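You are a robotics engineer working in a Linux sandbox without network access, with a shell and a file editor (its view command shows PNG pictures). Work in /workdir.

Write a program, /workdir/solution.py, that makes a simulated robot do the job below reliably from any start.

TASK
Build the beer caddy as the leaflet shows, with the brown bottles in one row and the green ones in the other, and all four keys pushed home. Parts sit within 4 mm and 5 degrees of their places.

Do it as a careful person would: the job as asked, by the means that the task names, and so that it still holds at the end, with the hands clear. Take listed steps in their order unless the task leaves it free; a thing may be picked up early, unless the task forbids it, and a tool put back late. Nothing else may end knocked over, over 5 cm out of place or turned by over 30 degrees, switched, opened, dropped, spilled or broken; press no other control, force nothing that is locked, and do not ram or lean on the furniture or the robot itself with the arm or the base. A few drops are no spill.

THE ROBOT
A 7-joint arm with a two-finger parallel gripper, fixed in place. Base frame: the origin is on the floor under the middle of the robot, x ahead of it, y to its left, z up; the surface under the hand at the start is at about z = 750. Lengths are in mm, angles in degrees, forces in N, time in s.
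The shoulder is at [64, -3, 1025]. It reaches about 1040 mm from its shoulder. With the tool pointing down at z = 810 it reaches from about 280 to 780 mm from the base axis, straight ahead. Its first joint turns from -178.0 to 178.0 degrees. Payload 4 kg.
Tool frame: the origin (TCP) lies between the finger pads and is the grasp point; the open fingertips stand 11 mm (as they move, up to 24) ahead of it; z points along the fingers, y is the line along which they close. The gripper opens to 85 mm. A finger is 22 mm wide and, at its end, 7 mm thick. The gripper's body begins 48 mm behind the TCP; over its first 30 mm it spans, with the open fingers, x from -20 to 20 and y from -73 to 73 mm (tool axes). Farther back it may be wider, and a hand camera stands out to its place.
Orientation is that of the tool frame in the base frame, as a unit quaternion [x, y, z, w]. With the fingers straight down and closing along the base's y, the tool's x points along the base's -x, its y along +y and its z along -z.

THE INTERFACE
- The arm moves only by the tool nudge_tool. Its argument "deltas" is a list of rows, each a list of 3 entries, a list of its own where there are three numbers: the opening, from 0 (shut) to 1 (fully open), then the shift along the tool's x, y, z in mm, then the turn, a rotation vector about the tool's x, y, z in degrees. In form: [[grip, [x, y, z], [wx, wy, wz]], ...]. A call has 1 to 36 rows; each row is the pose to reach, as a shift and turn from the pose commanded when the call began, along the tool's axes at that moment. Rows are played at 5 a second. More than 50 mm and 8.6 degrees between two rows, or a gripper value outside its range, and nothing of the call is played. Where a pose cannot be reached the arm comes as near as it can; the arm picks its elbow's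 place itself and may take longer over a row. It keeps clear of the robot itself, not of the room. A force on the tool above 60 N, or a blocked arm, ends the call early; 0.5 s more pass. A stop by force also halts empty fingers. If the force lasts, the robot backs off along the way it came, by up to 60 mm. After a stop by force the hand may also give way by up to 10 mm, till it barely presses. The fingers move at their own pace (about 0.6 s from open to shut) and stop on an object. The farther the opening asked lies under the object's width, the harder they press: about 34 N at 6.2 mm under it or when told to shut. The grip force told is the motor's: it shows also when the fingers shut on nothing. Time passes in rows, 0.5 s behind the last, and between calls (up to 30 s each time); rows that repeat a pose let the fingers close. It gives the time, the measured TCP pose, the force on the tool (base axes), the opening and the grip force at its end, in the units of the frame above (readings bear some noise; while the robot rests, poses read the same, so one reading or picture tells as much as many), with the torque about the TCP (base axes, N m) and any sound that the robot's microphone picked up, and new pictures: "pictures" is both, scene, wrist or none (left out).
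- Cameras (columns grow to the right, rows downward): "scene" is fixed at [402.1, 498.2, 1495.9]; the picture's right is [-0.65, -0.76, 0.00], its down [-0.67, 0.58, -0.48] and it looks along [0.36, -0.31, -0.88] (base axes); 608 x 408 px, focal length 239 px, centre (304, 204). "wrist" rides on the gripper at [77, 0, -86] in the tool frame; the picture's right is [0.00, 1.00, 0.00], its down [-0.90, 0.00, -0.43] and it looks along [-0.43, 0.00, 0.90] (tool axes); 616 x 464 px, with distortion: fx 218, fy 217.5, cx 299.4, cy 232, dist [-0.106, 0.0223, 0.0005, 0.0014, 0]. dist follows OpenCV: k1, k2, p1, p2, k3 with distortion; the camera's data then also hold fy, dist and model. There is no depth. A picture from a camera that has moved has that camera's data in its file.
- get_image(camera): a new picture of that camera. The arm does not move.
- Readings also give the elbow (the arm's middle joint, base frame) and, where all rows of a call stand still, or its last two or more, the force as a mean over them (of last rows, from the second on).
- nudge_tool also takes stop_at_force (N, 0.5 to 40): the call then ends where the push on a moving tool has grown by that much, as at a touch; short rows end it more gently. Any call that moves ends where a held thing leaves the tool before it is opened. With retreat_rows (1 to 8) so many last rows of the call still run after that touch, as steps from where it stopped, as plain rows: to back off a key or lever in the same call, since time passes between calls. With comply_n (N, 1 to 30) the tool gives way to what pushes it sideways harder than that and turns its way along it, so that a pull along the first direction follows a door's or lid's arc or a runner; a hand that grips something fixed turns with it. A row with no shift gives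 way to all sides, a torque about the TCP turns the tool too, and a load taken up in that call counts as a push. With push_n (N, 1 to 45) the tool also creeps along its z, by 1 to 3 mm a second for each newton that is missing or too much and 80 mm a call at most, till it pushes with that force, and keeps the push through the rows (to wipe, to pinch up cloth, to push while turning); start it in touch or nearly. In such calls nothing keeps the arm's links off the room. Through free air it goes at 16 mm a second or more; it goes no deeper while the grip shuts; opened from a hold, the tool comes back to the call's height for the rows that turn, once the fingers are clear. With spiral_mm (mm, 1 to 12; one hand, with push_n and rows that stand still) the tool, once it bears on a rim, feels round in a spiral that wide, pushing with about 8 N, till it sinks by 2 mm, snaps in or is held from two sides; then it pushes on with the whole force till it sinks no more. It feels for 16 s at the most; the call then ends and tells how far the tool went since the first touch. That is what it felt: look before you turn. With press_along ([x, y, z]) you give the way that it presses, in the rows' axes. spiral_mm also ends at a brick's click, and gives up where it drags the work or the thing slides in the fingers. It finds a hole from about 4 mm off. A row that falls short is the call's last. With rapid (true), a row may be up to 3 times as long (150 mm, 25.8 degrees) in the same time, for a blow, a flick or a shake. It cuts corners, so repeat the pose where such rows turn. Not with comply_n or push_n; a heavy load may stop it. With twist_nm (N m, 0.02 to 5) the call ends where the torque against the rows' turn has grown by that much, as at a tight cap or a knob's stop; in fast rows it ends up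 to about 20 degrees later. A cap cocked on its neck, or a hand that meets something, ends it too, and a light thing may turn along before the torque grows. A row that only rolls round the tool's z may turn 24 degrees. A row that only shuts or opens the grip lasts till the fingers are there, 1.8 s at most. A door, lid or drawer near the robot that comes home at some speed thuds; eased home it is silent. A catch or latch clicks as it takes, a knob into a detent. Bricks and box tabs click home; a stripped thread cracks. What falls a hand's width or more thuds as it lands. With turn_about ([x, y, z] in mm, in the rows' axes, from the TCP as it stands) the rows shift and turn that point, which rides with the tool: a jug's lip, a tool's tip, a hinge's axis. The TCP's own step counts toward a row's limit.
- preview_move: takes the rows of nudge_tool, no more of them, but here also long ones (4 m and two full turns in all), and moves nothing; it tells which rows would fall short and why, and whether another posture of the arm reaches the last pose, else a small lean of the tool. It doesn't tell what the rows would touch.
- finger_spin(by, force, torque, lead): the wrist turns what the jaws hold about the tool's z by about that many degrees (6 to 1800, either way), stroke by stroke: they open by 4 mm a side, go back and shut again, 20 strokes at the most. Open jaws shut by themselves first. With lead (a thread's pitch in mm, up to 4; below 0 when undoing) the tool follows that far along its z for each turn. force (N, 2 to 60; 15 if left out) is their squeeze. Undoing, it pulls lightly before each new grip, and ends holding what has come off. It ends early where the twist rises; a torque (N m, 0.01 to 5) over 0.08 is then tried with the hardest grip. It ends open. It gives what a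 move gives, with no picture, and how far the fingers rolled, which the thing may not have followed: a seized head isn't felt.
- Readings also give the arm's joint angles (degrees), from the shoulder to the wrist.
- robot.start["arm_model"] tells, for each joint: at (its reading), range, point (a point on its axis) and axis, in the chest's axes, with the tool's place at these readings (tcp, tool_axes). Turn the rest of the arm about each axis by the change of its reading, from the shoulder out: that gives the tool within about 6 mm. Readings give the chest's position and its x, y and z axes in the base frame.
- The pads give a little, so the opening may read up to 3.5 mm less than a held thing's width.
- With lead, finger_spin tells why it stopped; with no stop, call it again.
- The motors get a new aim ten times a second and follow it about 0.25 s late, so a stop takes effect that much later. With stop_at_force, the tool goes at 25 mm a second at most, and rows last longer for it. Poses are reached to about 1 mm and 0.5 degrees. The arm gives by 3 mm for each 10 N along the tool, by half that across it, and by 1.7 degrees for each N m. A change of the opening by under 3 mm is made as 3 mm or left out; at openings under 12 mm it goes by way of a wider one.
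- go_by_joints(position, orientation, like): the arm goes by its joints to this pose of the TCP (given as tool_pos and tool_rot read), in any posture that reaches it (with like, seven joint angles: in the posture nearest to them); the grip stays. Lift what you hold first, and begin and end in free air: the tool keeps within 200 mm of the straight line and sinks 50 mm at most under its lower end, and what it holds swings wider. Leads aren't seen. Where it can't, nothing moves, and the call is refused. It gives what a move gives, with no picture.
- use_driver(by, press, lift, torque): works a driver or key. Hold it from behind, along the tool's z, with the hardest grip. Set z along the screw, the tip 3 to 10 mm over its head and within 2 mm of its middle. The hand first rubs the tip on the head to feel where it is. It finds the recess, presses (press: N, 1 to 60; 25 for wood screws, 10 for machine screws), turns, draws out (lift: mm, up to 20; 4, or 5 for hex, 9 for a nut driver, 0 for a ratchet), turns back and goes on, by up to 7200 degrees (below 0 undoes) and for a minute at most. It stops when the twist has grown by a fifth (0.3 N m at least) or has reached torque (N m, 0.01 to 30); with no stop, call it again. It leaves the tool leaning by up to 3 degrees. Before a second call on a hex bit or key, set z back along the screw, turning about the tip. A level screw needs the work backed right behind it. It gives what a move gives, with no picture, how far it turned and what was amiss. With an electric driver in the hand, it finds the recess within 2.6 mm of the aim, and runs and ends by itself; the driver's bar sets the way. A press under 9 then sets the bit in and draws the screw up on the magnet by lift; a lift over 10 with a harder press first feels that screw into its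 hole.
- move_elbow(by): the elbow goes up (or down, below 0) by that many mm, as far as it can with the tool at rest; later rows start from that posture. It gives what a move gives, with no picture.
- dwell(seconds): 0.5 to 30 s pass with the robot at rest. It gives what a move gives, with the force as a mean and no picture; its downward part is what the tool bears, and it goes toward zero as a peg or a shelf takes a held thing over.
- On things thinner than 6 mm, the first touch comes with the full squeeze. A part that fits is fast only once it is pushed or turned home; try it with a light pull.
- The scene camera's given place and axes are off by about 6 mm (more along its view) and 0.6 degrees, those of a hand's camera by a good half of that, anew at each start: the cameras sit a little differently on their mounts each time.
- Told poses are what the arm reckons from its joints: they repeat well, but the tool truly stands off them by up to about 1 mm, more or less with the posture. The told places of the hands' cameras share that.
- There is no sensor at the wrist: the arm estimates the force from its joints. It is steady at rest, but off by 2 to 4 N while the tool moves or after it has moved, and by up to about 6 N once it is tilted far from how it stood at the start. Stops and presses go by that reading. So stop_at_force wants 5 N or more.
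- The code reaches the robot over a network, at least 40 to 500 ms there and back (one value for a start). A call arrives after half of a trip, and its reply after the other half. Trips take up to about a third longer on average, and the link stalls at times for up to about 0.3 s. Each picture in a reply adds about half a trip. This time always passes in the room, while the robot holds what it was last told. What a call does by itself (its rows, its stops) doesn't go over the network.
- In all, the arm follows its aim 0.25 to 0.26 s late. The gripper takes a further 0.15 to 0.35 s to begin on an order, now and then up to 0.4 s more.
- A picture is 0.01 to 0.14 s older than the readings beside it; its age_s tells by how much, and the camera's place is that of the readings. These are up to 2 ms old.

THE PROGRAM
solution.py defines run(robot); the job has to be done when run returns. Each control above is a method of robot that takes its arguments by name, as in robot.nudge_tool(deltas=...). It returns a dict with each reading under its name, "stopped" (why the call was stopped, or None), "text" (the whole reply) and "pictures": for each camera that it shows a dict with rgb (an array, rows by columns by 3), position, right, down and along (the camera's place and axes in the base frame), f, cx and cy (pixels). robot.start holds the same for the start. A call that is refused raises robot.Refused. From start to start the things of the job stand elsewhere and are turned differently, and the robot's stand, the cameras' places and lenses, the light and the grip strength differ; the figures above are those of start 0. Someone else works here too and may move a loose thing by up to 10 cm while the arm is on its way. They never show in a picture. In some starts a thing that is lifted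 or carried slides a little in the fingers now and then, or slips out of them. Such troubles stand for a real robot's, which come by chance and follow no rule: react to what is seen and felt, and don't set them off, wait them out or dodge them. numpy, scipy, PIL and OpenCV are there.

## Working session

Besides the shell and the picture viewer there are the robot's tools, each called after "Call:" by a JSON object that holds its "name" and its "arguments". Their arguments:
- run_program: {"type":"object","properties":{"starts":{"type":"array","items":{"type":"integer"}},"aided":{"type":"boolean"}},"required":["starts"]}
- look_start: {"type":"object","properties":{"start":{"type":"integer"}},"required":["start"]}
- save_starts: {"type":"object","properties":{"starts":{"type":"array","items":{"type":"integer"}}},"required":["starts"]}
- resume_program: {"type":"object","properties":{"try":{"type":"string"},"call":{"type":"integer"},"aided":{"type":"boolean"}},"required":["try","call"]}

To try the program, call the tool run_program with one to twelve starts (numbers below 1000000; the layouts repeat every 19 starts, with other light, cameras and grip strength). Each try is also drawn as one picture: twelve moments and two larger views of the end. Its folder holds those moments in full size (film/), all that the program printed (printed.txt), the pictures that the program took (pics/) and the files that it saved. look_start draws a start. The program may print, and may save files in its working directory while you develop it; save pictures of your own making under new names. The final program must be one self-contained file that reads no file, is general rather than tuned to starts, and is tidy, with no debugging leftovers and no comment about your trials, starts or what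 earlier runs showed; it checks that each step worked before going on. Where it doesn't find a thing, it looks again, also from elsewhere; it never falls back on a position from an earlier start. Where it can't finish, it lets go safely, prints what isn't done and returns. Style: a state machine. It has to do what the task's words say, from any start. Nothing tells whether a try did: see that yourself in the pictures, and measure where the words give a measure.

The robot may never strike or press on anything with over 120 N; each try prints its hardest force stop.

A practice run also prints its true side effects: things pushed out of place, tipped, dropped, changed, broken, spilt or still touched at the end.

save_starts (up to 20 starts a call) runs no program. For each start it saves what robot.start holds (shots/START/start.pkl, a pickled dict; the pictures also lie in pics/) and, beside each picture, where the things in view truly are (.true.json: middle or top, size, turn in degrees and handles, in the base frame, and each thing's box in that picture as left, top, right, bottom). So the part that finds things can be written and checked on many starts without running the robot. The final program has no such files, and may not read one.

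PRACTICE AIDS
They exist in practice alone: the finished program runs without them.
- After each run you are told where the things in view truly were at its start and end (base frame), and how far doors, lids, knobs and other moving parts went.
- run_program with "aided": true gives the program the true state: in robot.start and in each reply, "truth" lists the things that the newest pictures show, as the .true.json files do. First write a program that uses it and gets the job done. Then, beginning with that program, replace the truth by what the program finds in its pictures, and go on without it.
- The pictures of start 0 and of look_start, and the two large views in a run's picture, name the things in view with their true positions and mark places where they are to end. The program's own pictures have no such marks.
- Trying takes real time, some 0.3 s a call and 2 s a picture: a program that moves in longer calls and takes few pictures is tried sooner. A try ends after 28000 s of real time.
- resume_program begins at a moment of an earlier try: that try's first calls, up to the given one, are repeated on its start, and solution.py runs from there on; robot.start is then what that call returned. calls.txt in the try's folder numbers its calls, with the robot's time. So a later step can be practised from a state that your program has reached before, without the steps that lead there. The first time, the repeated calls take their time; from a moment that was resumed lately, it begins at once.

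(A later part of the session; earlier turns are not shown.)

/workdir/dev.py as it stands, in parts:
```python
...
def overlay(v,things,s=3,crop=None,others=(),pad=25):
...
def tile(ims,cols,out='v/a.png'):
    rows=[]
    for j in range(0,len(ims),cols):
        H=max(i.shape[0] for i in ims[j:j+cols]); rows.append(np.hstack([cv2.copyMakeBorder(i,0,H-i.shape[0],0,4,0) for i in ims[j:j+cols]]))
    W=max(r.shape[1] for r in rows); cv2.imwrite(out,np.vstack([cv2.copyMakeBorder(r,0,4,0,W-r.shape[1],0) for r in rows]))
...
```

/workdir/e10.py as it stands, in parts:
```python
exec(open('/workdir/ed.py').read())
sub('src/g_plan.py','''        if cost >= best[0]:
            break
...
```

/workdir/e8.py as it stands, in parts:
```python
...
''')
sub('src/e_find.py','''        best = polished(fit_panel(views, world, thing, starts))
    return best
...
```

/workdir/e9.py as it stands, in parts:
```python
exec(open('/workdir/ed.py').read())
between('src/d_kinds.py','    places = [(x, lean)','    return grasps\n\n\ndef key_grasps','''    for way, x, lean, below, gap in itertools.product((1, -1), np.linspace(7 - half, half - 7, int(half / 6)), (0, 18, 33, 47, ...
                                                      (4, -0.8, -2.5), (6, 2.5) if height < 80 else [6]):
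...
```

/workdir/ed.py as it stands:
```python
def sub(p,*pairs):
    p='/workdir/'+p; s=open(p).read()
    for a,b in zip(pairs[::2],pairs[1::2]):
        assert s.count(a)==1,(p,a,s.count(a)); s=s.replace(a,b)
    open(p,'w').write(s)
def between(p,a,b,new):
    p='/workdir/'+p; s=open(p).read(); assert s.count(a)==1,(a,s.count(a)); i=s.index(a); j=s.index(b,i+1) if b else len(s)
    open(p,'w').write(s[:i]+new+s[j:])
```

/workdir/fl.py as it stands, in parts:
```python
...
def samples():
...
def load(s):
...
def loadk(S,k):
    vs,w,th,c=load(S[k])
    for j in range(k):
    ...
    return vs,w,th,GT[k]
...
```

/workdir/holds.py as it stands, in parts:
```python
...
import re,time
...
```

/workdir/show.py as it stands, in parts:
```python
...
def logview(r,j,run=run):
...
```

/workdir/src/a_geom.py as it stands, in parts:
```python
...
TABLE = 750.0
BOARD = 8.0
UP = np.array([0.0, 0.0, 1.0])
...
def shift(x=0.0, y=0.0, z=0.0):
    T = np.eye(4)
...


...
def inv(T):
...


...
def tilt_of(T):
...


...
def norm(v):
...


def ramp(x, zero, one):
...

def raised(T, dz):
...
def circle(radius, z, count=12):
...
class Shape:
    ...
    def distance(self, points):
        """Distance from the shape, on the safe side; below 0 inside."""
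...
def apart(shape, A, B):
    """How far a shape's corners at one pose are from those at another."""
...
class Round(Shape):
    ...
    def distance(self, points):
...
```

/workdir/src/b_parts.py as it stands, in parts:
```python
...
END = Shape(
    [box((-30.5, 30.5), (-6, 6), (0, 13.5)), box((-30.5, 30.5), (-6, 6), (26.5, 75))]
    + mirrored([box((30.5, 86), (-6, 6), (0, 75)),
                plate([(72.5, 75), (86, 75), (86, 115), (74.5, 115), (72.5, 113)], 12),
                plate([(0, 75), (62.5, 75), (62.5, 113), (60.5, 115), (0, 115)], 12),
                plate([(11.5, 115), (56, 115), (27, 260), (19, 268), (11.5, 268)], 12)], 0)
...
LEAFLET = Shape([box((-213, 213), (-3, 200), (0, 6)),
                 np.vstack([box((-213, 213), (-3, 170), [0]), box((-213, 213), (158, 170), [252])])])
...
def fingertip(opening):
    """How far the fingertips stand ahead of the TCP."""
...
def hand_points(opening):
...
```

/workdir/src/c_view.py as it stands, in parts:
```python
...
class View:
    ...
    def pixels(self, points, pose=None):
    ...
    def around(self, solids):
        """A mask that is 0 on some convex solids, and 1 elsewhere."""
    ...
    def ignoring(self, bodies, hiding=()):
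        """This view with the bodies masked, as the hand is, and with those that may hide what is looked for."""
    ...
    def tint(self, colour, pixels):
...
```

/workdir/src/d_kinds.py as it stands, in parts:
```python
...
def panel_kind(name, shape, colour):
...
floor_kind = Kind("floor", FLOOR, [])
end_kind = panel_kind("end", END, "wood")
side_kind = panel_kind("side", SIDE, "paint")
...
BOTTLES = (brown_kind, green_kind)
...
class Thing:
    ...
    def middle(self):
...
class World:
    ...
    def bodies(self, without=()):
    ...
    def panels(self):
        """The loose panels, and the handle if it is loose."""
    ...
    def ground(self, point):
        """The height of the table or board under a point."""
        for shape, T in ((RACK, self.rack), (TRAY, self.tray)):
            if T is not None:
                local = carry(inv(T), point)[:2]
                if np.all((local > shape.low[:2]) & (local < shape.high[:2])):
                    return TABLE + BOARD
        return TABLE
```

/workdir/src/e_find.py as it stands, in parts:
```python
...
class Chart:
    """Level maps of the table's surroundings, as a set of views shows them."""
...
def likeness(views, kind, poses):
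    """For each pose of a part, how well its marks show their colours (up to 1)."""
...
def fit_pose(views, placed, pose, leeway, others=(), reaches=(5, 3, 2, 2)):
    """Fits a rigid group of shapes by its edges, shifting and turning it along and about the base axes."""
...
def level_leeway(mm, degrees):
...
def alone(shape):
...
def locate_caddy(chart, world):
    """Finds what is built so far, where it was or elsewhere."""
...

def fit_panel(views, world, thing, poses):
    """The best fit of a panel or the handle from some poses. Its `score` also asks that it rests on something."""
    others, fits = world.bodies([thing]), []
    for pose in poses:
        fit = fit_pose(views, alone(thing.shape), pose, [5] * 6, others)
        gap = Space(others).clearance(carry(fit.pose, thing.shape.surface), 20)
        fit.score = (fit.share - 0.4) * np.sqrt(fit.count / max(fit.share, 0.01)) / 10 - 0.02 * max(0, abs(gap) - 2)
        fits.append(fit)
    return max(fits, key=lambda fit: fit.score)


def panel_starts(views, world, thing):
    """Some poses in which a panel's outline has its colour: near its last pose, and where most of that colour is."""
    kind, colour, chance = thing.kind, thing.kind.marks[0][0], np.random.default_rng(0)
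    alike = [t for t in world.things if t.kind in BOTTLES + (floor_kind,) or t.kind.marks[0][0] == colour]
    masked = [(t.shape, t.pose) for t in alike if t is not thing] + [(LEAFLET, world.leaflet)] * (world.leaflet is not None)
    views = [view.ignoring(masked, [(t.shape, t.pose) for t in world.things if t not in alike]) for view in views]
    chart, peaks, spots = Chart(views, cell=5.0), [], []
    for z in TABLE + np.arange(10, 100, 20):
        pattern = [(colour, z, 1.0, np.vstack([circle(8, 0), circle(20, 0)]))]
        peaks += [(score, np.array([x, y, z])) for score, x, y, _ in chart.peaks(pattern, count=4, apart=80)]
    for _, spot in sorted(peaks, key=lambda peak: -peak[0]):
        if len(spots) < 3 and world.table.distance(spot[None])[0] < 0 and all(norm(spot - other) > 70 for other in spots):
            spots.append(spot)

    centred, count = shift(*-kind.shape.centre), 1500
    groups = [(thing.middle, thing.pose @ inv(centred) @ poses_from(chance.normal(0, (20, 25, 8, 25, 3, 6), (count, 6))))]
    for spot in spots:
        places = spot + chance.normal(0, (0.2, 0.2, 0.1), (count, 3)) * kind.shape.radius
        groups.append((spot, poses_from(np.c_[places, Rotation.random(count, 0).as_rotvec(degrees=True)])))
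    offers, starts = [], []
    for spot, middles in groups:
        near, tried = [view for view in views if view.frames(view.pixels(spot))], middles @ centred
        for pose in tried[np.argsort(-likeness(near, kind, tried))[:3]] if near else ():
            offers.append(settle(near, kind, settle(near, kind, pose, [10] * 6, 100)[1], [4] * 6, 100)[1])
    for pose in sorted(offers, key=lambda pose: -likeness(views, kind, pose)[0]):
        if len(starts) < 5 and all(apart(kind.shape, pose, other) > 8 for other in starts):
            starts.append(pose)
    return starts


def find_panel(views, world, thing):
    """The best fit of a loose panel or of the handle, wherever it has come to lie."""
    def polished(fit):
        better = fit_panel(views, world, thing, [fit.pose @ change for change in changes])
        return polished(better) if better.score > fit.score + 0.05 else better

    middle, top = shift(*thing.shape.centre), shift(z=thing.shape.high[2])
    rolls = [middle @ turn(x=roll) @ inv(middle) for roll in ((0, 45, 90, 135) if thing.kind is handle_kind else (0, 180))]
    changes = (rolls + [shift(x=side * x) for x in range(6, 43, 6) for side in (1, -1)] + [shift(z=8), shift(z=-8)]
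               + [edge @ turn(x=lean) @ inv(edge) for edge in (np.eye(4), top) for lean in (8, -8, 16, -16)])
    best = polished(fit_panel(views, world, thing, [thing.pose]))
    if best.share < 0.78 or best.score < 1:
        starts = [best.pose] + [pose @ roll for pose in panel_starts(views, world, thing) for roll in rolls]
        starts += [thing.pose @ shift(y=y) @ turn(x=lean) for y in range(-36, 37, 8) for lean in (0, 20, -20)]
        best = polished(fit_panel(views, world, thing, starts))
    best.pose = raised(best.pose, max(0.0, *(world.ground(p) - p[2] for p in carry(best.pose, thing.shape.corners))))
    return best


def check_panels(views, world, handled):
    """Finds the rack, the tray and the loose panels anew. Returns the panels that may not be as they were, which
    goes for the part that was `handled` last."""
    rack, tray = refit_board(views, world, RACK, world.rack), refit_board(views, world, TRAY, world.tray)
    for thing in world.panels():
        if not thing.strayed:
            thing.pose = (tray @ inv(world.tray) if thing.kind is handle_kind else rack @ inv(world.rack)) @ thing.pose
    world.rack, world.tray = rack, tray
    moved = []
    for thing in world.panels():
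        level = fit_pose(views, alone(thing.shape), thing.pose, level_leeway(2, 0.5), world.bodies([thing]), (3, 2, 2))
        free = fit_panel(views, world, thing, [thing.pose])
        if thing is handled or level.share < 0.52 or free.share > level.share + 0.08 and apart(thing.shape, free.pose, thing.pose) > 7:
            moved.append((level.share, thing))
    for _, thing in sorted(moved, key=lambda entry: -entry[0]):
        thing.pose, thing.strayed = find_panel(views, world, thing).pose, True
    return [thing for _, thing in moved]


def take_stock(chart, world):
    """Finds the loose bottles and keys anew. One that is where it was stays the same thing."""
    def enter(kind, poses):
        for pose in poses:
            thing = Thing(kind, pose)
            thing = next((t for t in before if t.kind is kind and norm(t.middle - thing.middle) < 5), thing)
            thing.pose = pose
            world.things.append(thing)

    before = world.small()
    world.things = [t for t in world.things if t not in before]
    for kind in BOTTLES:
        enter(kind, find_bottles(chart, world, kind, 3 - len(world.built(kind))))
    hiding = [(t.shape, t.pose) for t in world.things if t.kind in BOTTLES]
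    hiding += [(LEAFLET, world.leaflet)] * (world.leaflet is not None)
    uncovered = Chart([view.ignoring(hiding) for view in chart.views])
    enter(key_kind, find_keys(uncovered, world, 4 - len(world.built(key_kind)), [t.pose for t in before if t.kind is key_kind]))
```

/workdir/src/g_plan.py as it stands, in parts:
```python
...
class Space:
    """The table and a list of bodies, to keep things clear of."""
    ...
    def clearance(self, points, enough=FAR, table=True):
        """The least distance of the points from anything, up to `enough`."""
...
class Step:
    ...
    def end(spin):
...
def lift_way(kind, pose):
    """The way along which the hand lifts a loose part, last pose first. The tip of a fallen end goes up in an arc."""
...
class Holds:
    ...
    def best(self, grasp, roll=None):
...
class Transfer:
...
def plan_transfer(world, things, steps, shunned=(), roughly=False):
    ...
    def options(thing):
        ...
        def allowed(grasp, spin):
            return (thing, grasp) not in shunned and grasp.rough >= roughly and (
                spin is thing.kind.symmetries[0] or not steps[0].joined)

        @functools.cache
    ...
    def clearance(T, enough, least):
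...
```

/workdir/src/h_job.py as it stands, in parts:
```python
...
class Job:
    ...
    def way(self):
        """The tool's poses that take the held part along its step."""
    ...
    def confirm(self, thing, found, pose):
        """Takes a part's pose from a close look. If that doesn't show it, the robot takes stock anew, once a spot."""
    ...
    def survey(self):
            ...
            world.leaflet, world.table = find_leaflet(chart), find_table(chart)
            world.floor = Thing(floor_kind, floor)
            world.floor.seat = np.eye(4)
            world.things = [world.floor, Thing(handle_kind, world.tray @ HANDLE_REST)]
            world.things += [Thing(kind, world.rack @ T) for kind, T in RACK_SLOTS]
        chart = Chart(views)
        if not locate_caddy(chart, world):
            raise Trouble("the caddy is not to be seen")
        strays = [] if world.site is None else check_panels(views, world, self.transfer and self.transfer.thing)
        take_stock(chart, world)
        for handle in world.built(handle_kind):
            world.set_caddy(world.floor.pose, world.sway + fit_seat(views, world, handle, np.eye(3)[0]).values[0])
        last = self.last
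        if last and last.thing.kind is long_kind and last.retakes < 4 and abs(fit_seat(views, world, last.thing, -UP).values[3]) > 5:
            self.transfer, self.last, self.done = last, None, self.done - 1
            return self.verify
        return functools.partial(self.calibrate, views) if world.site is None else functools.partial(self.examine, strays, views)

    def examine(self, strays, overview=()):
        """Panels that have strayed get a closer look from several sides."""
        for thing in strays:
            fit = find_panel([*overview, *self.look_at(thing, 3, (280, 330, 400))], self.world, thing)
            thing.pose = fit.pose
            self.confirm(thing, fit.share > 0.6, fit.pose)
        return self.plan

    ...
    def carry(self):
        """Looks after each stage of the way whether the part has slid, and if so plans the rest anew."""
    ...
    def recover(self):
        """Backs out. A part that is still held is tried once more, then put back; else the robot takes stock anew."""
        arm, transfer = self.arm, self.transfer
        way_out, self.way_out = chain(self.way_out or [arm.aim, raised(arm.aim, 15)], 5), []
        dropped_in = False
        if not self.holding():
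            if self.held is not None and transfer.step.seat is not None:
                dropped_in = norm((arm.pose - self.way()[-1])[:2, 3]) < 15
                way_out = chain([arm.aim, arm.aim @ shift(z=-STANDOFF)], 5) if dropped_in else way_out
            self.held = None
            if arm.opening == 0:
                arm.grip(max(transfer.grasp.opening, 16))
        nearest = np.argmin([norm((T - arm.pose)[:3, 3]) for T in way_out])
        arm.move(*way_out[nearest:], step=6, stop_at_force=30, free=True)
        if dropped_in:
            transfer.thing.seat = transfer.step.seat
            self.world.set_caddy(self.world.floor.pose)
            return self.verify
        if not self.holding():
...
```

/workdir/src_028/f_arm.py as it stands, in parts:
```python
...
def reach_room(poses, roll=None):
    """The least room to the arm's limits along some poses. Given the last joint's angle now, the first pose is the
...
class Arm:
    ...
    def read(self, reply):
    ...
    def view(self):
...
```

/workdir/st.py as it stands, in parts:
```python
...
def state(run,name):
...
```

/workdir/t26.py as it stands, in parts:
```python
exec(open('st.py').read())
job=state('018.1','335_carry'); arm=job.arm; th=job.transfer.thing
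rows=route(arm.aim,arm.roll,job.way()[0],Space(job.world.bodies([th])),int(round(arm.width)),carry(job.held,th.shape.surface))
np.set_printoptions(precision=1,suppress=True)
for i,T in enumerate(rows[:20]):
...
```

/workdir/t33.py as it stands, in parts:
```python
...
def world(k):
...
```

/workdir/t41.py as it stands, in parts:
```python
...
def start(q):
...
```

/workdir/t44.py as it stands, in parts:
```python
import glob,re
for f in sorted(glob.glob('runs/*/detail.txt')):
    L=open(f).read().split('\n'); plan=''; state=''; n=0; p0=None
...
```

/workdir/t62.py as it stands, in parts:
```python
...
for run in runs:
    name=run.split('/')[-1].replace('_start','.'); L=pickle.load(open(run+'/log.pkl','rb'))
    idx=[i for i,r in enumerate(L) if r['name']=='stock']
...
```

```bash
cd /workdir && export OMP_NUM_THREADS=1 OPENBLAS_NUM_THREADS=1 && cat st.py t60.py; cat > t65.py <<'EOF'
exec(open('st.py').read().split("if __name__")[0])
EOF
python3 show.py 030.63 17:9 17:10 s=1 full c=2; ls runs/030_start63/st | tr '\n' ' '
```

```text
# offline: exec(open('st.py').read()); job=state('017.0','441_plan')
exec(open('/workdir/holds.py').read())
os.makedirs('/tmp/w',exist_ok=True); os.chdir('/tmp/w'); exec(open('/workdir/dbg.py').read().split('class _Robot')[0]+'class _Robot: pass\n'); os.chdir('/workdir')
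def state(run,name):
    job=_U(open('/workdir/runs/%s/st/%s.pkl'%(run.replace('.','_start'),name),'rb')).load()[0]
    for k,v in World().__dict__.items(): job.world.__dict__.setdefault(k,v)
    return job
exec(open('fl.py').read())
S=samples(); NAME={id(v):n for n,v in globals().items() if isinstance(v,Shape)}
for k in map(int,sys.argv[1:]):
    vs,w,th,G=loadk(S,k); th.pose=G; kind=th.kind
    w.things=[t for t in w.things if t is th or not (any(t.pose is GT[j] for j in range(k)) or t.kind in BOTTLES)]
    L=inv(w.tray if kind is handle_kind else w.rack)@G; print('==',k,kind.name,'in rack: centre',carry(L,kind.shape.centre),'x',L[:3,0],'z',L[:3,2]); res=[]
    for i,g in enumerate(kind.grasps):
        for sp in kind.symmetries:
            T=G@sp@g.hold
            if T[2,2]>0.05: continue
            P=carry(T,hand_points(g.opening)); d=[(min(s.distance(carry(inv(B),P)).min(),99),NAME[id(s)]) for s,B in w.bodies([th]) if norm(carry(B,s.centre)-T[:3,3])<s.radius+200]+[(P[:,2].min()-TABLE,'table')]
            res.append((min(d)[0],i,g.width,g.opening,int(np.degrees(np.arccos(-T[2,2]))),int(reach_room([T])),carry(sp@g.hold,(0,0,fingertip(g.width))).round(),[(round(a,1),n) for a,n in sorted(d)[:2]]))
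    for r in sorted([r for r in res if r[5]>2],key=lambda r:-r[0])[:3]: print('  ',*r[1:])
101_recover.pkl 102_carry.pkl 108_align.pkl 109_insert.pkl 143_pick.pkl 143_plan.pkl 151_carry.pkl 157_recover.pkl 158_carry.pkl 162_recover.pkl 163_carry.pkl 169_align.pkl 170_insert.pkl 204_pick.pkl 204_plan.pkl 211_carry.pkl 217_align.pkl 225_insert.pkl 239_recover.pkl 240_finish.pkl 27_pick.pkl 27_plan.pkl 35_align.pkl 36_insert.pkl 42_pick.pkl 42_plan.pkl 50_carry.pkl 54_recover.pkl 82_pick.pkl 82_plan.pkl 90_carry.pkl 96_recover.pkl 97_carry.pkl 
```

View /workdir/v/a.png

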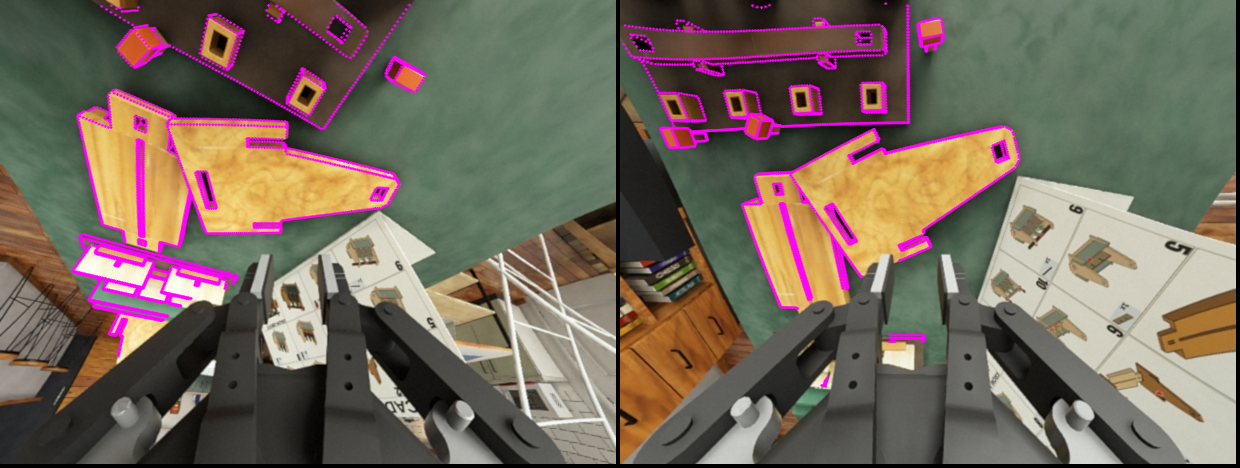

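```bash
cd /workdir && export OMP_NUM_THREADS=1 OPENBLAS_NUM_THREADS=1 && cat > t65.py <<'EOF'
# best grasp clearances of strayed things in a saved state: t65.py RUN CALL_state
exec(open('st.py').read()); NAME={id(v):n for n,v in globals().items() if isinstance(v,Shape)}
def report(w,th,n=4):
    G,kind,res=th.pose,th.kind,[]; print('==',kind.name,th.middle,'x',G[:3,0],'z',G[:3,2]); way=lift_way(kind,G)
    for i,g in enumerate(kind.grasps):
        for sp in kind.symmetries:
            T=G@sp@g.hold
            if T[2,2]>0.05: continue
            P=carry(T,hand_points(g.opening)); d=[(min(s.distance(carry(inv(B),P)).min(),99),NAME[id(s)]) for s,B in w.bodies([th]) if norm(carry(B,s.centre)-T[:3,3])<s.radius+200]+[(P[:,2].min()-TABLE,'table')]
            res.append((min(d)[0],i,g.width,g.opening,'lean',int(np.degrees(np.arccos(-T[2,2]))),'room',int(reach_room([T])),int(reach_room([T@shift(z=-50)]+[W@sp@g.hold for W in way[::-1]])),carry(sp@g.hold,(0,0,fingertip(g.width))).round(),[(float(round(a,1)),n) for a,n in sorted(d)[:2]]))
    for r in sorted([r for r in res if r[7]>2],key=lambda r:-r[0])[:n]: print('  ',*r[1:])
if 't65' in sys.argv[0]:
    for run,name in zip(sys.argv[1::2],sys.argv[2::2]):
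        w=state(run,name).world
        for th in w.panels():
            if th.strayed and tilt_of(th.pose)>10: report(w,th)
EOF
python3 t65.py 030.63 82_plan 030.67 274_plan; cat > /tmp/t.py <<'EOF'
exec(open('t65.py').read().split("if 't65'")[0]); exec(open('fl.py').read()); S=samples()
for k in (17,18):
    vs,w,th,G=loadk(S,k); th.pose=G; report(w,th)
EOF
python3 /tmp/t.py
```

```text
== end [650.3  12.6 769.4] x [ 0.4 -0.9 -0. ] z [ 0.9  0.4 -0.1]
   68 65 77 lean 30 room 10 10 [ -0.  -3. 240.] [(-19.4, 'LEAFLET'), (8.6, 'table')]
   67 65 77 lean 30 room 10 10 [ -0.  -1. 240.] [(-19.8, 'LEAFLET'), (6.7, 'table')]
   66 65 77 lean 30 room 9 9 [  0.   2. 240.] [(-20.9, 'LEAFLET'), (3.7, 'table')]
   43 72 84 lean 30 room 9 9 [ -0.  -1. 222.] [(-21.6, 'LEAFLET'), (8.8, 'table')]
== short divider [ 610.3 -222.1  785.2] x [-1.  -0.2  0.2] z [-0.3  0.9 -0.4]
   110 60.0 72 lean 22 room 22 22 [-65.   1.  30.] [(7.5, 'END'), (8.9, 'LEAFLET')]
   112 60.0 72 lean 22 room 22 22 [-65.   3.  30.] [(7.4, 'END'), (9.8, 'LEAFLET')]
   108 60.0 72 lean 22 room 22 22 [-65.  -4.  30.] [(5.4, 'table'), (6.8, 'END')]
   111 60.0 65 lean 22 room 22 22 [-65.   1.  30.] [(4.6, 'END'), (7.8, 'LEAFLET')]
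== end [ 550.6 -259.7  801.2] x [ 0.5 -0.8  0.3] z [ 0.9  0.4 -0.2]
   29 72 84 lean 35 room 11 -4 [ -0.  -0. 222.] [(5.8, 'SHORT'), (13.5, 'FLOOR')]
   28 72 84 lean 35 room 11 -3 [  0.   2. 222.] [(4.7, 'SHORT'), (13.3, 'FLOOR')]
   27 72 84 lean 35 room 11 -3 [  0.   5. 222.] [(4.3, 'SHORT'), (11.0, 'table')]
   50 65 77 lean 20 room 11 11 [  0.   3. 240.] [(4.1, 'SHORT'), (12.2, 'table')]
== end [702.92 238.85 777.55] x [-0.59  0.75  0.28] z [ 0.76  0.64 -0.11]Traceback (most recent call last):
  File "/tmp/t.py", line 3, in <module>
    vs,w,th,G=loadk(S,k); th.pose=G; report(w,th)
                                     ~~~~~~^^^^^^
  File "<string>", line 9, in report
KeyError: 140222122750032
```

```bash
cd /workdir && export OMP_NUM_THREADS=1 OPENBLAS_NUM_THREADS=1 && cat > /tmp/e.py <<'EOF'
exec(open('/workdir/ed.py').read())
between('src/e_find.py','def fit_panel(views, world, thing, poses):','def panel_starts(','''def fit_panel(views, world, thing, poses):
    """The best fit of a panel or the handle from some poses. Its `score` also asks that it rests on something, and
    lies in nothing."""
    others, fits = world.bodies([thing]), []
    space = Space(others)
    for pose in poses:
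        fit = fit_pose(views, alone(thing.shape), pose, [5] * 6, others)
        gap = space.clearance(carry(fit.pose, thing.shape.surface), 20)
        core = carry(fit.pose, thing.kind.marks[0][1])
        sunk = np.any([shape.distance(carry(back, core)) < -1 for shape, back in space.bodies], 0).mean()
        fit.score = (fit.share - 0.4) * np.sqrt(fit.count / max(fit.share, 0.01)) / 10 - 0.02 * max(0, abs(gap) - 2) - 3 * sunk
        fits.append(fit)
    return max(fits, key=lambda fit: fit.score)


''')
between('src/e_find.py','''    moved = []
    for thing in world.panels():''','def take_stock(','''    strays = []
    for thing in sorted(world.panels(), key=lambda t: t is not handled):
        level = fit_pose(views, alone(thing.shape), thing.pose, level_leeway(2, 0.5), world.bodies([thing]), (3, 2, 2))
        free = fit_panel(views, world, thing, [thing.pose])
        if thing is handled or level.share < 0.52 or free.share > level.share + 0.08 and apart(thing.shape, free.pose, thing.pose) > 7:
            fit = find_panel(views, world, thing)
            if thing is handled or fit.score > 0.6:
                thing.pose, thing.strayed = fit.pose, True
                strays.append(thing)
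    return strays


''')
sub('src/h_job.py','self.confirm(thing, fit.share > 0.6, fit.pose)','self.confirm(thing, fit.score > 0.9, fit.pose)')
sub('src/g_plan.py','''            return (thing, grasp) not in shunned and grasp.rough >= roughly and (
                spin is thing.kind.symmetries[0] or not steps[0].joined)
''','''            suits = grasp.rough >= roughly and (grasp.carried is grasp or tilt_of(pose) > 50)
            return suits and (thing, grasp) not in shunned and (spin is thing.kind.symmetries[0] or not steps[0].joined)
''')
EOF
python3 /tmp/e.py; ls runs/030_start6[567]/st | grep recover | tr '\n' ' '
cat > t66.py <<'EOF'
# find_panel on logged drops: state before the survey + the survey's views
exec(open('st.py').read())
def drops(pattern):
    for run in sorted(glob.glob('/workdir/runs/'+pattern)):
        name=run.split('/')[-1].replace('_start','.'); txt=open(run+'/detail.txt').read()
        for m in re.finditer(r'DROP (.*?) at.*?RECOVER  call (\d+).*?\n(?:   #.*?\n)*(\w+)  call',txt,re.S):
            if m.group(3)!='RISE': continue
            rest=txt[m.end():]; p=re.search(r'\[(\d+)\] panel pic',rest); u=re.search(r'UNEXPECTED [a-z ]*%s \[(.*?)\]'%m.group(1).split()[0],rest[:p.start()])
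            yield name,run,m.group(2)+'_recover',int(p.group(1)),None if u is None else np.array(u.group(1).split(','),float)
def case(name,run,pk,i):
    job=state(name,pk); r=pickle.load(open(run+'/log.pkl','rb'))[i]; vs=[logview(r,j,run) for j in range(len(r['views']))]
    for v in vs: v.camera=vs[0].camera
    locate_caddy(Chart(vs),job.world)
    return vs,job.world,job.transfer.thing
if 't66' in sys.argv[0]:
    for k,(name,run,pk,i,c) in list(enumerate(drops(sys.argv[1])))[int(sys.argv[2])::int(sys.argv[3])]:
        if len(sys.argv)>4 and str(k) not in sys.argv[4:]: continue
        vs,w,th=case(name,run,pk,i); t0=time.time(); home=th.middle
        st=check_panels(vs,w,th); f=fit_panel(vs,w,th,[th.pose])
        print(k,name,pk,th.kind.name,'truth',c,'err %.0f'%norm(th.middle-(home if c is None else c)),'sh %.2f score %.2f'%(f.share,f.score),[t.kind.name for t in st[1:]],'%.0fs'%(time.time()-t0),flush=True)
EOF
(python3 t66.py '030_*' 0 2 > /tmp/a.txt 2>&1 &  python3 t66.py '030_*' 1 2 > /tmp/b.txt 2>&1; wait); cat /tmp/a.txt /tmp/b.txt
```

```text
116_recover.pkl 148_recover.pkl 241_recover.pkl 275_recover.pkl 55_recover.pkl 84_recover.pkl 144_recover.pkl 169_recover.pkl 33_recover.pkl 78_recover.pkl 112_recover.pkl 138_recover.pkl 239_recover.pkl 274_recover.pkl 341_recover.pkl 84_recover.pkl 0 030.62 55_recover end truth [ 489. -439.  892.] err 1 sh 0.79 score 1.28 [] 20s
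2 030.63 54_recover end truth [651.  13. 769.] err 1 sh 0.79 score 1.93 [] 31s
4 030.65 55_recover end truth [ 417. -334.  884.] err 154 sh 0.39 score -0.88 ['side'] 96s
6 030.66 144_recover end truth [ 497. -523.  768.] err 142 sh 0.36 score -0.14 [] 65s
8 030.67 341_recover end truth [330. -91. 884.] err 1 sh 0.84 score 2.51 ['short divider'] 58s
1 030.62 127_recover end truth None err 2 sh 0.80 score 1.17 [] 13s
3 030.64 76_recover end truth [ 501. -425.  892.] err 1 sh 0.81 score 1.40 [] 16s
5 030.66 78_recover end truth None err 1 sh 0.77 score 1.53 [] 28s
7 030.67 84_recover end truth [ 550. -260.  801.] err 319 sh 0.74 score 0.45 ['side', 'side'] 204s
```

```bash
cd /workdir && export OMP_NUM_THREADS=1 OPENBLAS_NUM_THREADS=1 && cat > t67.py <<'EOF'
exec(open('t66.py').read().split("if 't66'")[0]); D=list(drops('030_*')); ims=[]
for k,j in ((4,45),(6,51),(7,78)):
    name,run,pk,i,c=D[k]; vs,w,th=case(name,run,pk,i); G=pickle.load(open(run+'/log.pkl','rb'))[j]['things'][0][1]; kind=th.kind; colour='wood'
    alike = [t for t in w.things if t.kind in BOTTLES + (floor_kind,) or t.kind.marks[0][0] == colour]
    masked = [(t.shape, t.pose) for t in alike if t is not th] + [(LEAFLET, w.leaflet)]
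    V=[v.ignoring(masked, [(t.shape, t.pose) for t in w.things if t not in alike]) for v in vs]
    st=panel_starts(vs,w,th); f=fit_panel(vs,w,th,[G])
    print(k,'true like %.2f'%likeness(V,kind,G)[0],'fit %.2f sh %.2f'%(f.score,f.share),[('%.2f'%likeness(V,kind,T)[0],int(apart(END,T,G)),int(norm(carry(T,END.centre)-c))) for T in st])
    for v in sorted(V,key=lambda v:norm(v.pixels(c)-(300,232)))[:2]:
        g=np.stack(np.meshgrid(np.arange(616.),np.arange(464.)),-1); t=v.tint(colour,g)*v.unmasked
        ims+=[cv2.resize(overlay(v,[(END,G)],1,(0,0,616,464)),None,fx=.55,fy=.55),cv2.resize(cv2.cvtColor((t*255).astype('u1'),cv2.COLOR_GRAY2BGR),None,fx=.55,fy=.55)]
tile(ims,4)
EOF
python3 t67.py; sed -n '/^class View/,/^def evidence/p' src/c_view.py; grep -n '"wood"\|"pale"\|"paint"\|"walnut"\|"bright"' src/c_view.py
```

```text
4 true like 0.05 fit 1.81 sh 0.79 [('0.14', 163, 48), ('0.14', 131, 48), ('0.13', 239, 208), ('0.12', 145, 49), ('0.11', 195, 153)]
6 true like 0.28 fit 2.14 sh 0.92 [('0.29', 73, 48), ('0.28', 196, 138), ('0.27', 208, 153), ('0.27', 212, 161), ('0.27', 130, 132)]
7 true like -0.02 fit 2.25 sh 0.83 [('0.13', 767, 753), ('0.12', 837, 815), ('0.11', 783, 783), ('0.09', 295, 331), ('0.08', 303, 327)]
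class View:
    """One picture with its place, and with the hand's pose and opening at that time."""

    def __init__(self, picture, camera, tool, opening):
        self.rgb = np.asarray(picture["rgb"])[..., :3].astype(np.float32)
        u, _, vt = np.linalg.svd(np.array([picture["right"], picture["down"], picture["along"]], float).T)
        self.told = shift(*picture["position"])
        self.told[:3, :3] = u @ vt
        self.camera, self.tool, self.opening = camera, tool, int(round(opening))
        self.focal = np.array([picture["f"], picture.get("fy", picture["f"])], float)
        self.middle = np.array([picture["cx"], picture["cy"]], float)
        self.lens, self.hiding = np.array(picture.get("dist", np.zeros(5)), float), ()

    @property
    def pose(self):
        return self.told @ self.camera.mount

    @property
    def eye(self):
        return self.pose[:3, 3]

    def pixels(self, points, pose=None):
        local = carry(inv(self.pose if pose is None else pose), points)
        depth = np.maximum(local[..., 2], 1e-3)
        x, y = local[..., 0] / depth, local[..., 1] / depth
        r2 = np.minimum(x * x + y * y, 9.0)
        k1, k2, p1, p2, k3 = self.lens
        radial = 1 + r2 * (k1 + r2 * (k2 + r2 * k3))
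        bent = np.stack([x * radial + 2 * p1 * x * y + p2 * (r2 + 2 * x * x),
                         y * radial + p1 * (r2 + 2 * y * y) + 2 * p2 * x * y], -1)
        return np.clip(bent * self.focal + self.middle, -1e4, 1e4)

    def rays(self, pixels):
        matrix = np.array([[self.focal[0], 0, self.middle[0]], [0, self.focal[1], self.middle[1]], [0, 0, 1]])
        ideal = cv2.undistortPointsIter(np.asarray(pixels, float).reshape(-1, 1, 2), matrix, self.lens, None, None,
                                        (cv2.TERM_CRITERIA_COUNT, 20, 0))[:, 0]
        rays = np.c_[ideal, np.ones(len(ideal))] @ self.pose[:3, :3].T
        return rays / norm(rays)[:, None]

    def on_level(self, pixels, z):
        rays = self.rays(pixels)
        return self.eye + rays * ((z - self.eye[2]) / np.minimum(rays[:, 2], -1e-3))[:, None]

    def frames(self, pixels, border=3):
        height, width = self.rgb.shape[:2]
        return ((pixels >= border) & (pixels <= (width - 1 - border, height - 1 - border))).all(-1)

    def around(self, solids):
        """A mask that is 0 on some convex solids, and 1 elsewhere."""
        mask = np.ones(self.rgb.shape[:2], np.uint8)
        for solid in solids:
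            points = np.linspace(solid[:, None], solid, 7).reshape(-1, 3)
            points = points[(points - self.eye) @ self.pose[:3, 2] > 0.2 * norm(points - self.eye)]
            if len(points):
                cv2.fillConvexPoly(mask, cv2.convexHull(np.round(self.pixels(points)).astype(np.int32)), 0)
        return cv2.erode(mask, np.ones((4, 4)), borderValue=0).astype(np.float32)

    def unmasked(self):
        return self.around([carry(self.tool, solid) for solid in fingers(self.opening).solids + WRIST.solids[:2]])

    def grain(self):
        slope = ndimage.gaussian_filter1d(cv2.blur(self.rgb, (1, 3))[::6], 0.65, axis=1, order=1)
        return max(0.75, np.percentile(norm(slope), 30))

    def ignoring(self, bodies, hiding=()):
        """This view with the bodies masked, as the hand is, and with those that may hide what is looked for."""
        view = copy.copy(self)
        view.colours, view.hiding = self.colours, hiding
        view.unmasked = self.unmasked * self.around([carry(T, solid) for shape, T in bodies for solid in shape.solids])
        return view

    def colours(self):
        """For each material, how much each pixel looks like it. In a glare, orange washes out till it may be wood."""
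        levels = cv2.GaussianBlur(self.rgb, (3, 3), 0.5)
        top, middle, low = levels.transpose(2, 0, 1)
        gains = self.camera.gains ** ramp(top, 250, 220)[..., None]
        red, green, blue = np.log(levels * gains + 6).transpose(2, 0, 1)
        warm, cool, light = red - green, blue - green, red - np.log(120.0)
        plain = ramp(warm, -0.16, -0.07) * ramp(warm, 0.47, 0.35)
        found = {
            "table": ramp(warm, -0.06, -0.14) * ramp(cool, -0.48, -0.38),
            "paint": ramp(warm, -0.3, -0.45) * ramp(cool, -0.48, -0.38),
            "wood": plain * ramp(light, -0.1, 0.25) * ramp(cool, -0.15, -0.32) * ramp(cool, -1.05, -0.85),
            "bright": plain * ramp(light, -0.05, 0.3) * ramp(cool, -1.05, -0.85),
            "white": ramp(np.abs(warm), 0.16, 0.09) * ramp(cool, -0.26, -0.16) * ramp(light, -0.5, -0.15),
            "walnut": ramp(warm, 0.19, 0.29) * ramp(warm, 0.8, 0.65) * ramp(light, 0.45, 0.2) * ramp(cool, -0.55, -0.42),
            "orange": ramp(warm + 0.5 * cool, 0.08, 0.22)
            * np.maximum(ramp(light + 0.6 * warm, 0.3, 0.65), ramp(warm, 0.45, 0.65)),
            "gold": ramp(cool, -0.65, -0.9) * ramp(warm, -0.02, 0.08) * ramp(warm, 0.55, 0.43),
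            "brown": ramp(warm, 0.0, 0.4) * ramp(light + 0.6 * warm, 0.65, 0.3),
            "green": ramp(warm, -0.12, -0.28) * ramp(cool, -0.3, -0.48)}
        washed_out = ramp(top, 232, 248) * ramp(top - low, 20, 40) * (0.5 + 0.5 * ramp(top - middle, 35, 70))
        found["orange"] = np.maximum(found["orange"], washed_out)
        over_table = red - np.average(green, weights=found["table"] + 1e-3)
        found["pale"] = plain * ramp(warm, 0.3, 0.2) * ramp(cool, -0.62, -0.45) * ramp(over_table, 0.15, 0.35)
        found["amber"] = np.maximum(found["brown"], found["gold"])
        found["pale ale"] = np.maximum(found["green"], 0.4 * found["white"])
        found["shank"] = np.maximum.reduce([found["bright"] * ramp(cool, -0.05, -0.2), 0.25 * found["orange"],
                                            0.8 * ramp(warm + cool, -0.15, -0.28) * plain])
        return {name: np.round(255 * image).astype(np.uint8) for name, image in found.items()}

    def edge_slopes(self, profiles, blur):
        """Along the second axis of rows of colours: the contrast, and the slope of the light. The lens blurs the light
        itself, so that tells where an edge is. In the shade, contrast counts as much more as the grain allows."""
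        contrast, slope = (blur / 0.65 * norm(ndimage.gaussian_filter1d(levels, blur, axis=1, order=1, mode="nearest"))
                           for levels in (profiles, profiles ** 2.2))
        return contrast * np.clip(90 / (profiles.mean(2) + 1), 1, max(1, 1.5 / self.grain)), slope

    def edge_maps(self):
        """How near each spot is to an upright edge of the picture, and to a level one; three times as fine across it."""
        maps = []
        for image in (self.rgb, self.rgb.transpose(1, 0, 2)):
            contrast, slope = self.edge_slopes(cv2.resize(cv2.blur(image, (1, 3)), None, fx=3, fy=1), 1.95)
            peaks = ramp(contrast, 3, 12) * (slope >= cv2.dilate(slope, np.ones((1, 3))))
            maps.append(functools.reduce(np.maximum, (np.roll(peaks, k, 1) * 0.94 ** (k * k) for k in range(-7, 8))))
        return maps

    def on_edge(self, pixels, level):
        upright_map, level_map = self.edge_maps
        return np.where(level, sample(level_map, pixels[..., ::-1] * (3, 1) + (1, 0)),
                        sample(upright_map, pixels * (3, 1) + (1, 0)))

    def tint(self, colour, pixels):
        return sample(self.colours[colour], pixels) / np.float32(255)

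    def past_palm(self, points):
        """Which points in the tool's frame lie on the near side of the palm's edge."""
        eye = carry(inv(self.tool), self.eye)
        ray, edge = points - eye, PALM_EDGE - eye
        return ray[..., 0] * edge[2] > ray[..., 2] * edge[0]

    def sees(self, points, things=()):
        """Which points are in the picture, and neither behind the hand nor behind one of the things."""
        pixels, local = self.pixels(points), carry(inv(self.tool), points)
        in_gap = (np.abs(local[:, 1]) < min(self.opening / 2 + 2, 14)) & (norm(local) < 150) & self.past_palm(local)
        seen = self.frames(pixels) & (in_gap | (sample(self.unmasked, pixels) > 0.9))
        for shape, T in things:
            back = inv(T)
            which = np.flatnonzero(seen)
            eye, local = carry(back, self.eye), carry(back, points[which])
            ray = local - eye
            nearest = np.clip(ray @ (shape.centre - eye) / np.sum(ray * ray, 1), 0, 1)
            near = norm(eye + ray * nearest[:, None] - shape.centre) < shape.radius + 3
            if near.any():
                seen[which[near][shape.hides(eye, local[near])]] = False
        return seen


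def sample(image, pixels):
    """The image at an array of pixels."""
    count = pixels.size // 2
    table = np.zeros((-(-count // 256) * 256 + 256, 2), np.float32)
    table[:count] = pixels.reshape(-1, 2)
    values = cv2.remap(image, table.reshape(-1, 256, 2), None, cv2.INTER_LINEAR, borderMode=cv2.BORDER_REPLICATE)
    return values.reshape(len(table), -1)[:count].reshape(pixels.shape[:-1] + image.shape[2:])


def balance(views):
    """Sets the camera's white balance by the table's green."""
    spots = box(np.arange(280, 900, 15), np.arange(-600, 600, 15), [TABLE])
    seen = np.vstack([sample(view.rgb, view.pixels(spots[view.sees(spots)])) for view in views]) + 6
    tints = np.log(seen / seen[:, 1:2])
    green = (tints[:, 0] < -0.08) & (tints[:, 2] > -0.5) & (tints[:, 2] < 0.15)
    if green.mean() > 0.1:
        views[0].camera.gains = np.exp((-0.24, 0, -0.18) - np.median(tints[green], 0)).astype(np.float32)


def evidence(views, colour, points, doubt=0.05):
96:            "paint": ramp(warm, -0.3, -0.45) * ramp(cool, -0.48, -0.38),
97:            "wood": plain * ramp(light, -0.1, 0.25) * ramp(cool, -0.15, -0.32) * ramp(cool, -1.05, -0.85),
98:            "bright": plain * ramp(light, -0.05, 0.3) * ramp(cool, -1.05, -0.85),
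100:            "walnut": ramp(warm, 0.19, 0.29) * ramp(warm, 0.8, 0.65) * ramp(light, 0.45, 0.2) * ramp(cool, -0.55, -0.42),
109:        found["pale"] = plain * ramp(warm, 0.3, 0.2) * ramp(cool, -0.62, -0.45) * ramp(over_table, 0.15, 0.35)
112:        found["shank"] = np.maximum.reduce([found["bright"] * ramp(cool, -0.05, -0.2), 0.25 * found["orange"],
```

View /workdir/v/a.png

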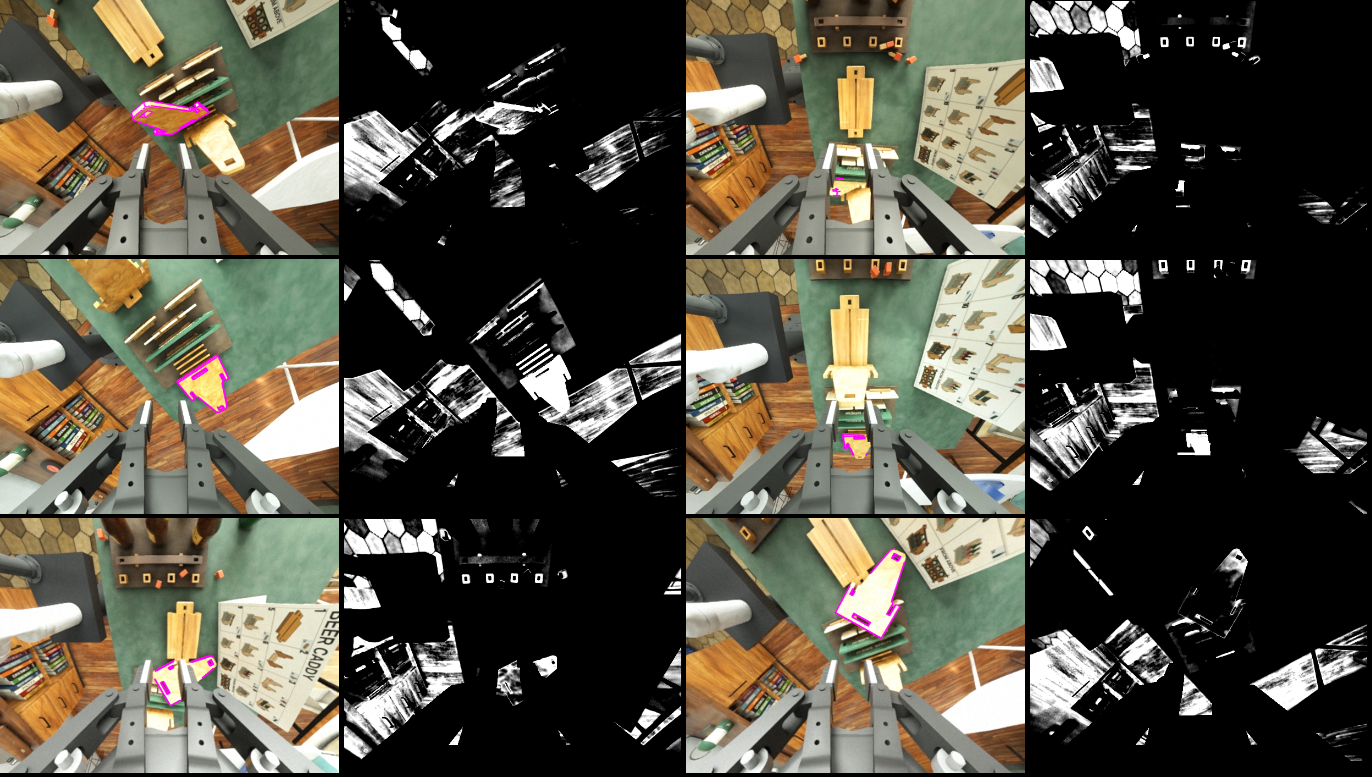

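```bash
cd /workdir && export OMP_NUM_THREADS=1 OPENBLAS_NUM_THREADS=1 && cat > /tmp/e.py <<'EOF'
exec(open('/workdir/ed.py').read())
sub('src/c_view.py','''        found["pale"] = plain * ramp(warm, 0.3, 0.2) * ramp(cool, -0.62, -0.45) * ramp(over_table, 0.15, 0.35)
''','''        found["pale"] = plain * ramp(warm, 0.3, 0.2) * ramp(cool, -0.62, -0.45) * ramp(over_table, 0.15, 0.35)
        found["timber"] = ramp(warm, -0.16, -0.07) * ramp(warm, 0.6, 0.48) * ramp(over_table - 0.5 * cool, 0.45, 0.7)
''','''    def ignoring(self, bodies, hiding=()):
        """This view with the bodies masked, as the hand is, and with those that may hide what is looked for."""
''','''    def ignoring(self, bodies, hiding=(), beside=None):
        """This view with the bodies masked, as the hand is, and all that is `beside` a solid. The `hiding` bodies may
        stand in front of what is looked for."""
''','''for solid in shape.solids])
        return view
''','''for solid in shape.solids])
        if beside is not None:
            view.unmasked *= 1 - self.around([beside])
        return view
''')
sub('src/d_kinds.py','panel_kind("end", END, "wood")','panel_kind("end", END, "timber")')
between('src/e_find.py','def panel_starts(views, world, thing):','''    centred, count''','''def colour_views(views, world, thing):
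    """The views without the room round the table, and without what might be taken for a panel."""
    colours = thing.kind.marks[0][0], "pale" * (thing.kind is end_kind)
    alike = [t for t in world.things if t.kind in BOTTLES + (floor_kind,) or t.kind.marks[0][0] in colours]
    masked = [(t.shape, t.pose) for t in alike if t is not thing] + [(LEAFLET, world.leaflet)] * (world.leaflet is not None)
    top = world.table.corners * (1, 1, 0) + TABLE * UP
    return [view.ignoring(masked, [(t.shape, t.pose) for t in world.things if t not in alike], top) for view in views]


def panel_starts(views, world, thing):
    """Some poses in which a panel's outline has its colour: near its last pose, and where most of that colour is."""
    kind, views, chance = thing.kind, colour_views(views, world, thing), np.random.default_rng(len(views))
    chart, peaks, spots = Chart(views, thing.middle[:2] - 350, thing.middle[:2] + 350, 5.0), [], []
    for z in TABLE + np.arange(10, 100, 20):
        pattern = [(kind.marks[0][0], z, 1.0, np.vstack([circle(8, 0), circle(20, 0)]))]
        peaks += [(score, np.array([x, y, z])) for score, x, y, _ in chart.peaks(pattern, count=4, apart=80)]
    for _, spot in sorted(peaks, key=lambda peak: -peak[0]):
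        if len(spots) < 3 and world.table.distance(spot[None])[0] < 0 and all(norm(spot - other) > 70 for other in spots):
            spots.append(spot)

''')
sub('src/h_job.py','''            self.held = None
            if arm.opening == 0:''','''            if self.held is not None and transfer.thing in self.world.panels():
                transfer.thing.pose, transfer.thing.strayed = self.world.lowered(transfer.thing.shape, arm.pose @ self.held), True
            self.held = None
            if arm.opening == 0:''')
sub('src/d_kinds.py','''                    return TABLE + BOARD
        return TABLE
''','''                    return TABLE + BOARD
        return TABLE

    def lowered(self, shape, pose):
        """The pose, shifted till the shape just touches the ground."""
        return raised(pose, max(self.ground(corner) - corner[2] for corner in carry(pose, shape.corners)))
''')
sub('src/e_find.py','''    best.pose = raised(best.pose, max(0.0, *(world.ground(p) - p[2] for p in carry(best.pose, thing.shape.corners))))
''','''    best.pose = max(best.pose, world.lowered(thing.shape, best.pose), key=lambda pose: pose[2, 3])
''')
sub('t66.py',"    return vs,job.world,job.transfer.thing","""    th=job.transfer.thing
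    if job.held is not None: th.pose,th.strayed=job.world.lowered(th.shape,job.arm.pose@job.held),True
    return vs,job.world,th""","home=th.middle","home=carry(state(name,pk).transfer.thing.pose,th.shape.centre)")
between('t67.py','    alike =','    st=',"    V=colour_views(vs,w,th)\n")
sub('t67.py',"colour='wood'","colour='timber'")
EOF
python3 /tmp/e.py; ./mk.sh; python3 t67.py
```

```text
2604 solution.py
4 true like 0.09 fit 1.81 sh 0.79 [('0.13', 48, 35), ('0.13', 45, 38), ('0.12', 171, 121), ('0.12', 159, 103), ('0.11', 152, 49)]
6 true like 0.23 fit 2.14 sh 0.92 [('0.22', 20, 5), ('0.22', 117, 104), ('0.21', 113, 114), ('0.21', 132, 130), ('0.21', 137, 135)]
7 true like 0.29 fit 2.25 sh 0.83 [('0.25', 82, 63), ('0.25', 36, 30), ('0.24', 65, 41), ('0.24', 88, 63), ('0.23', 75, 89)]
```

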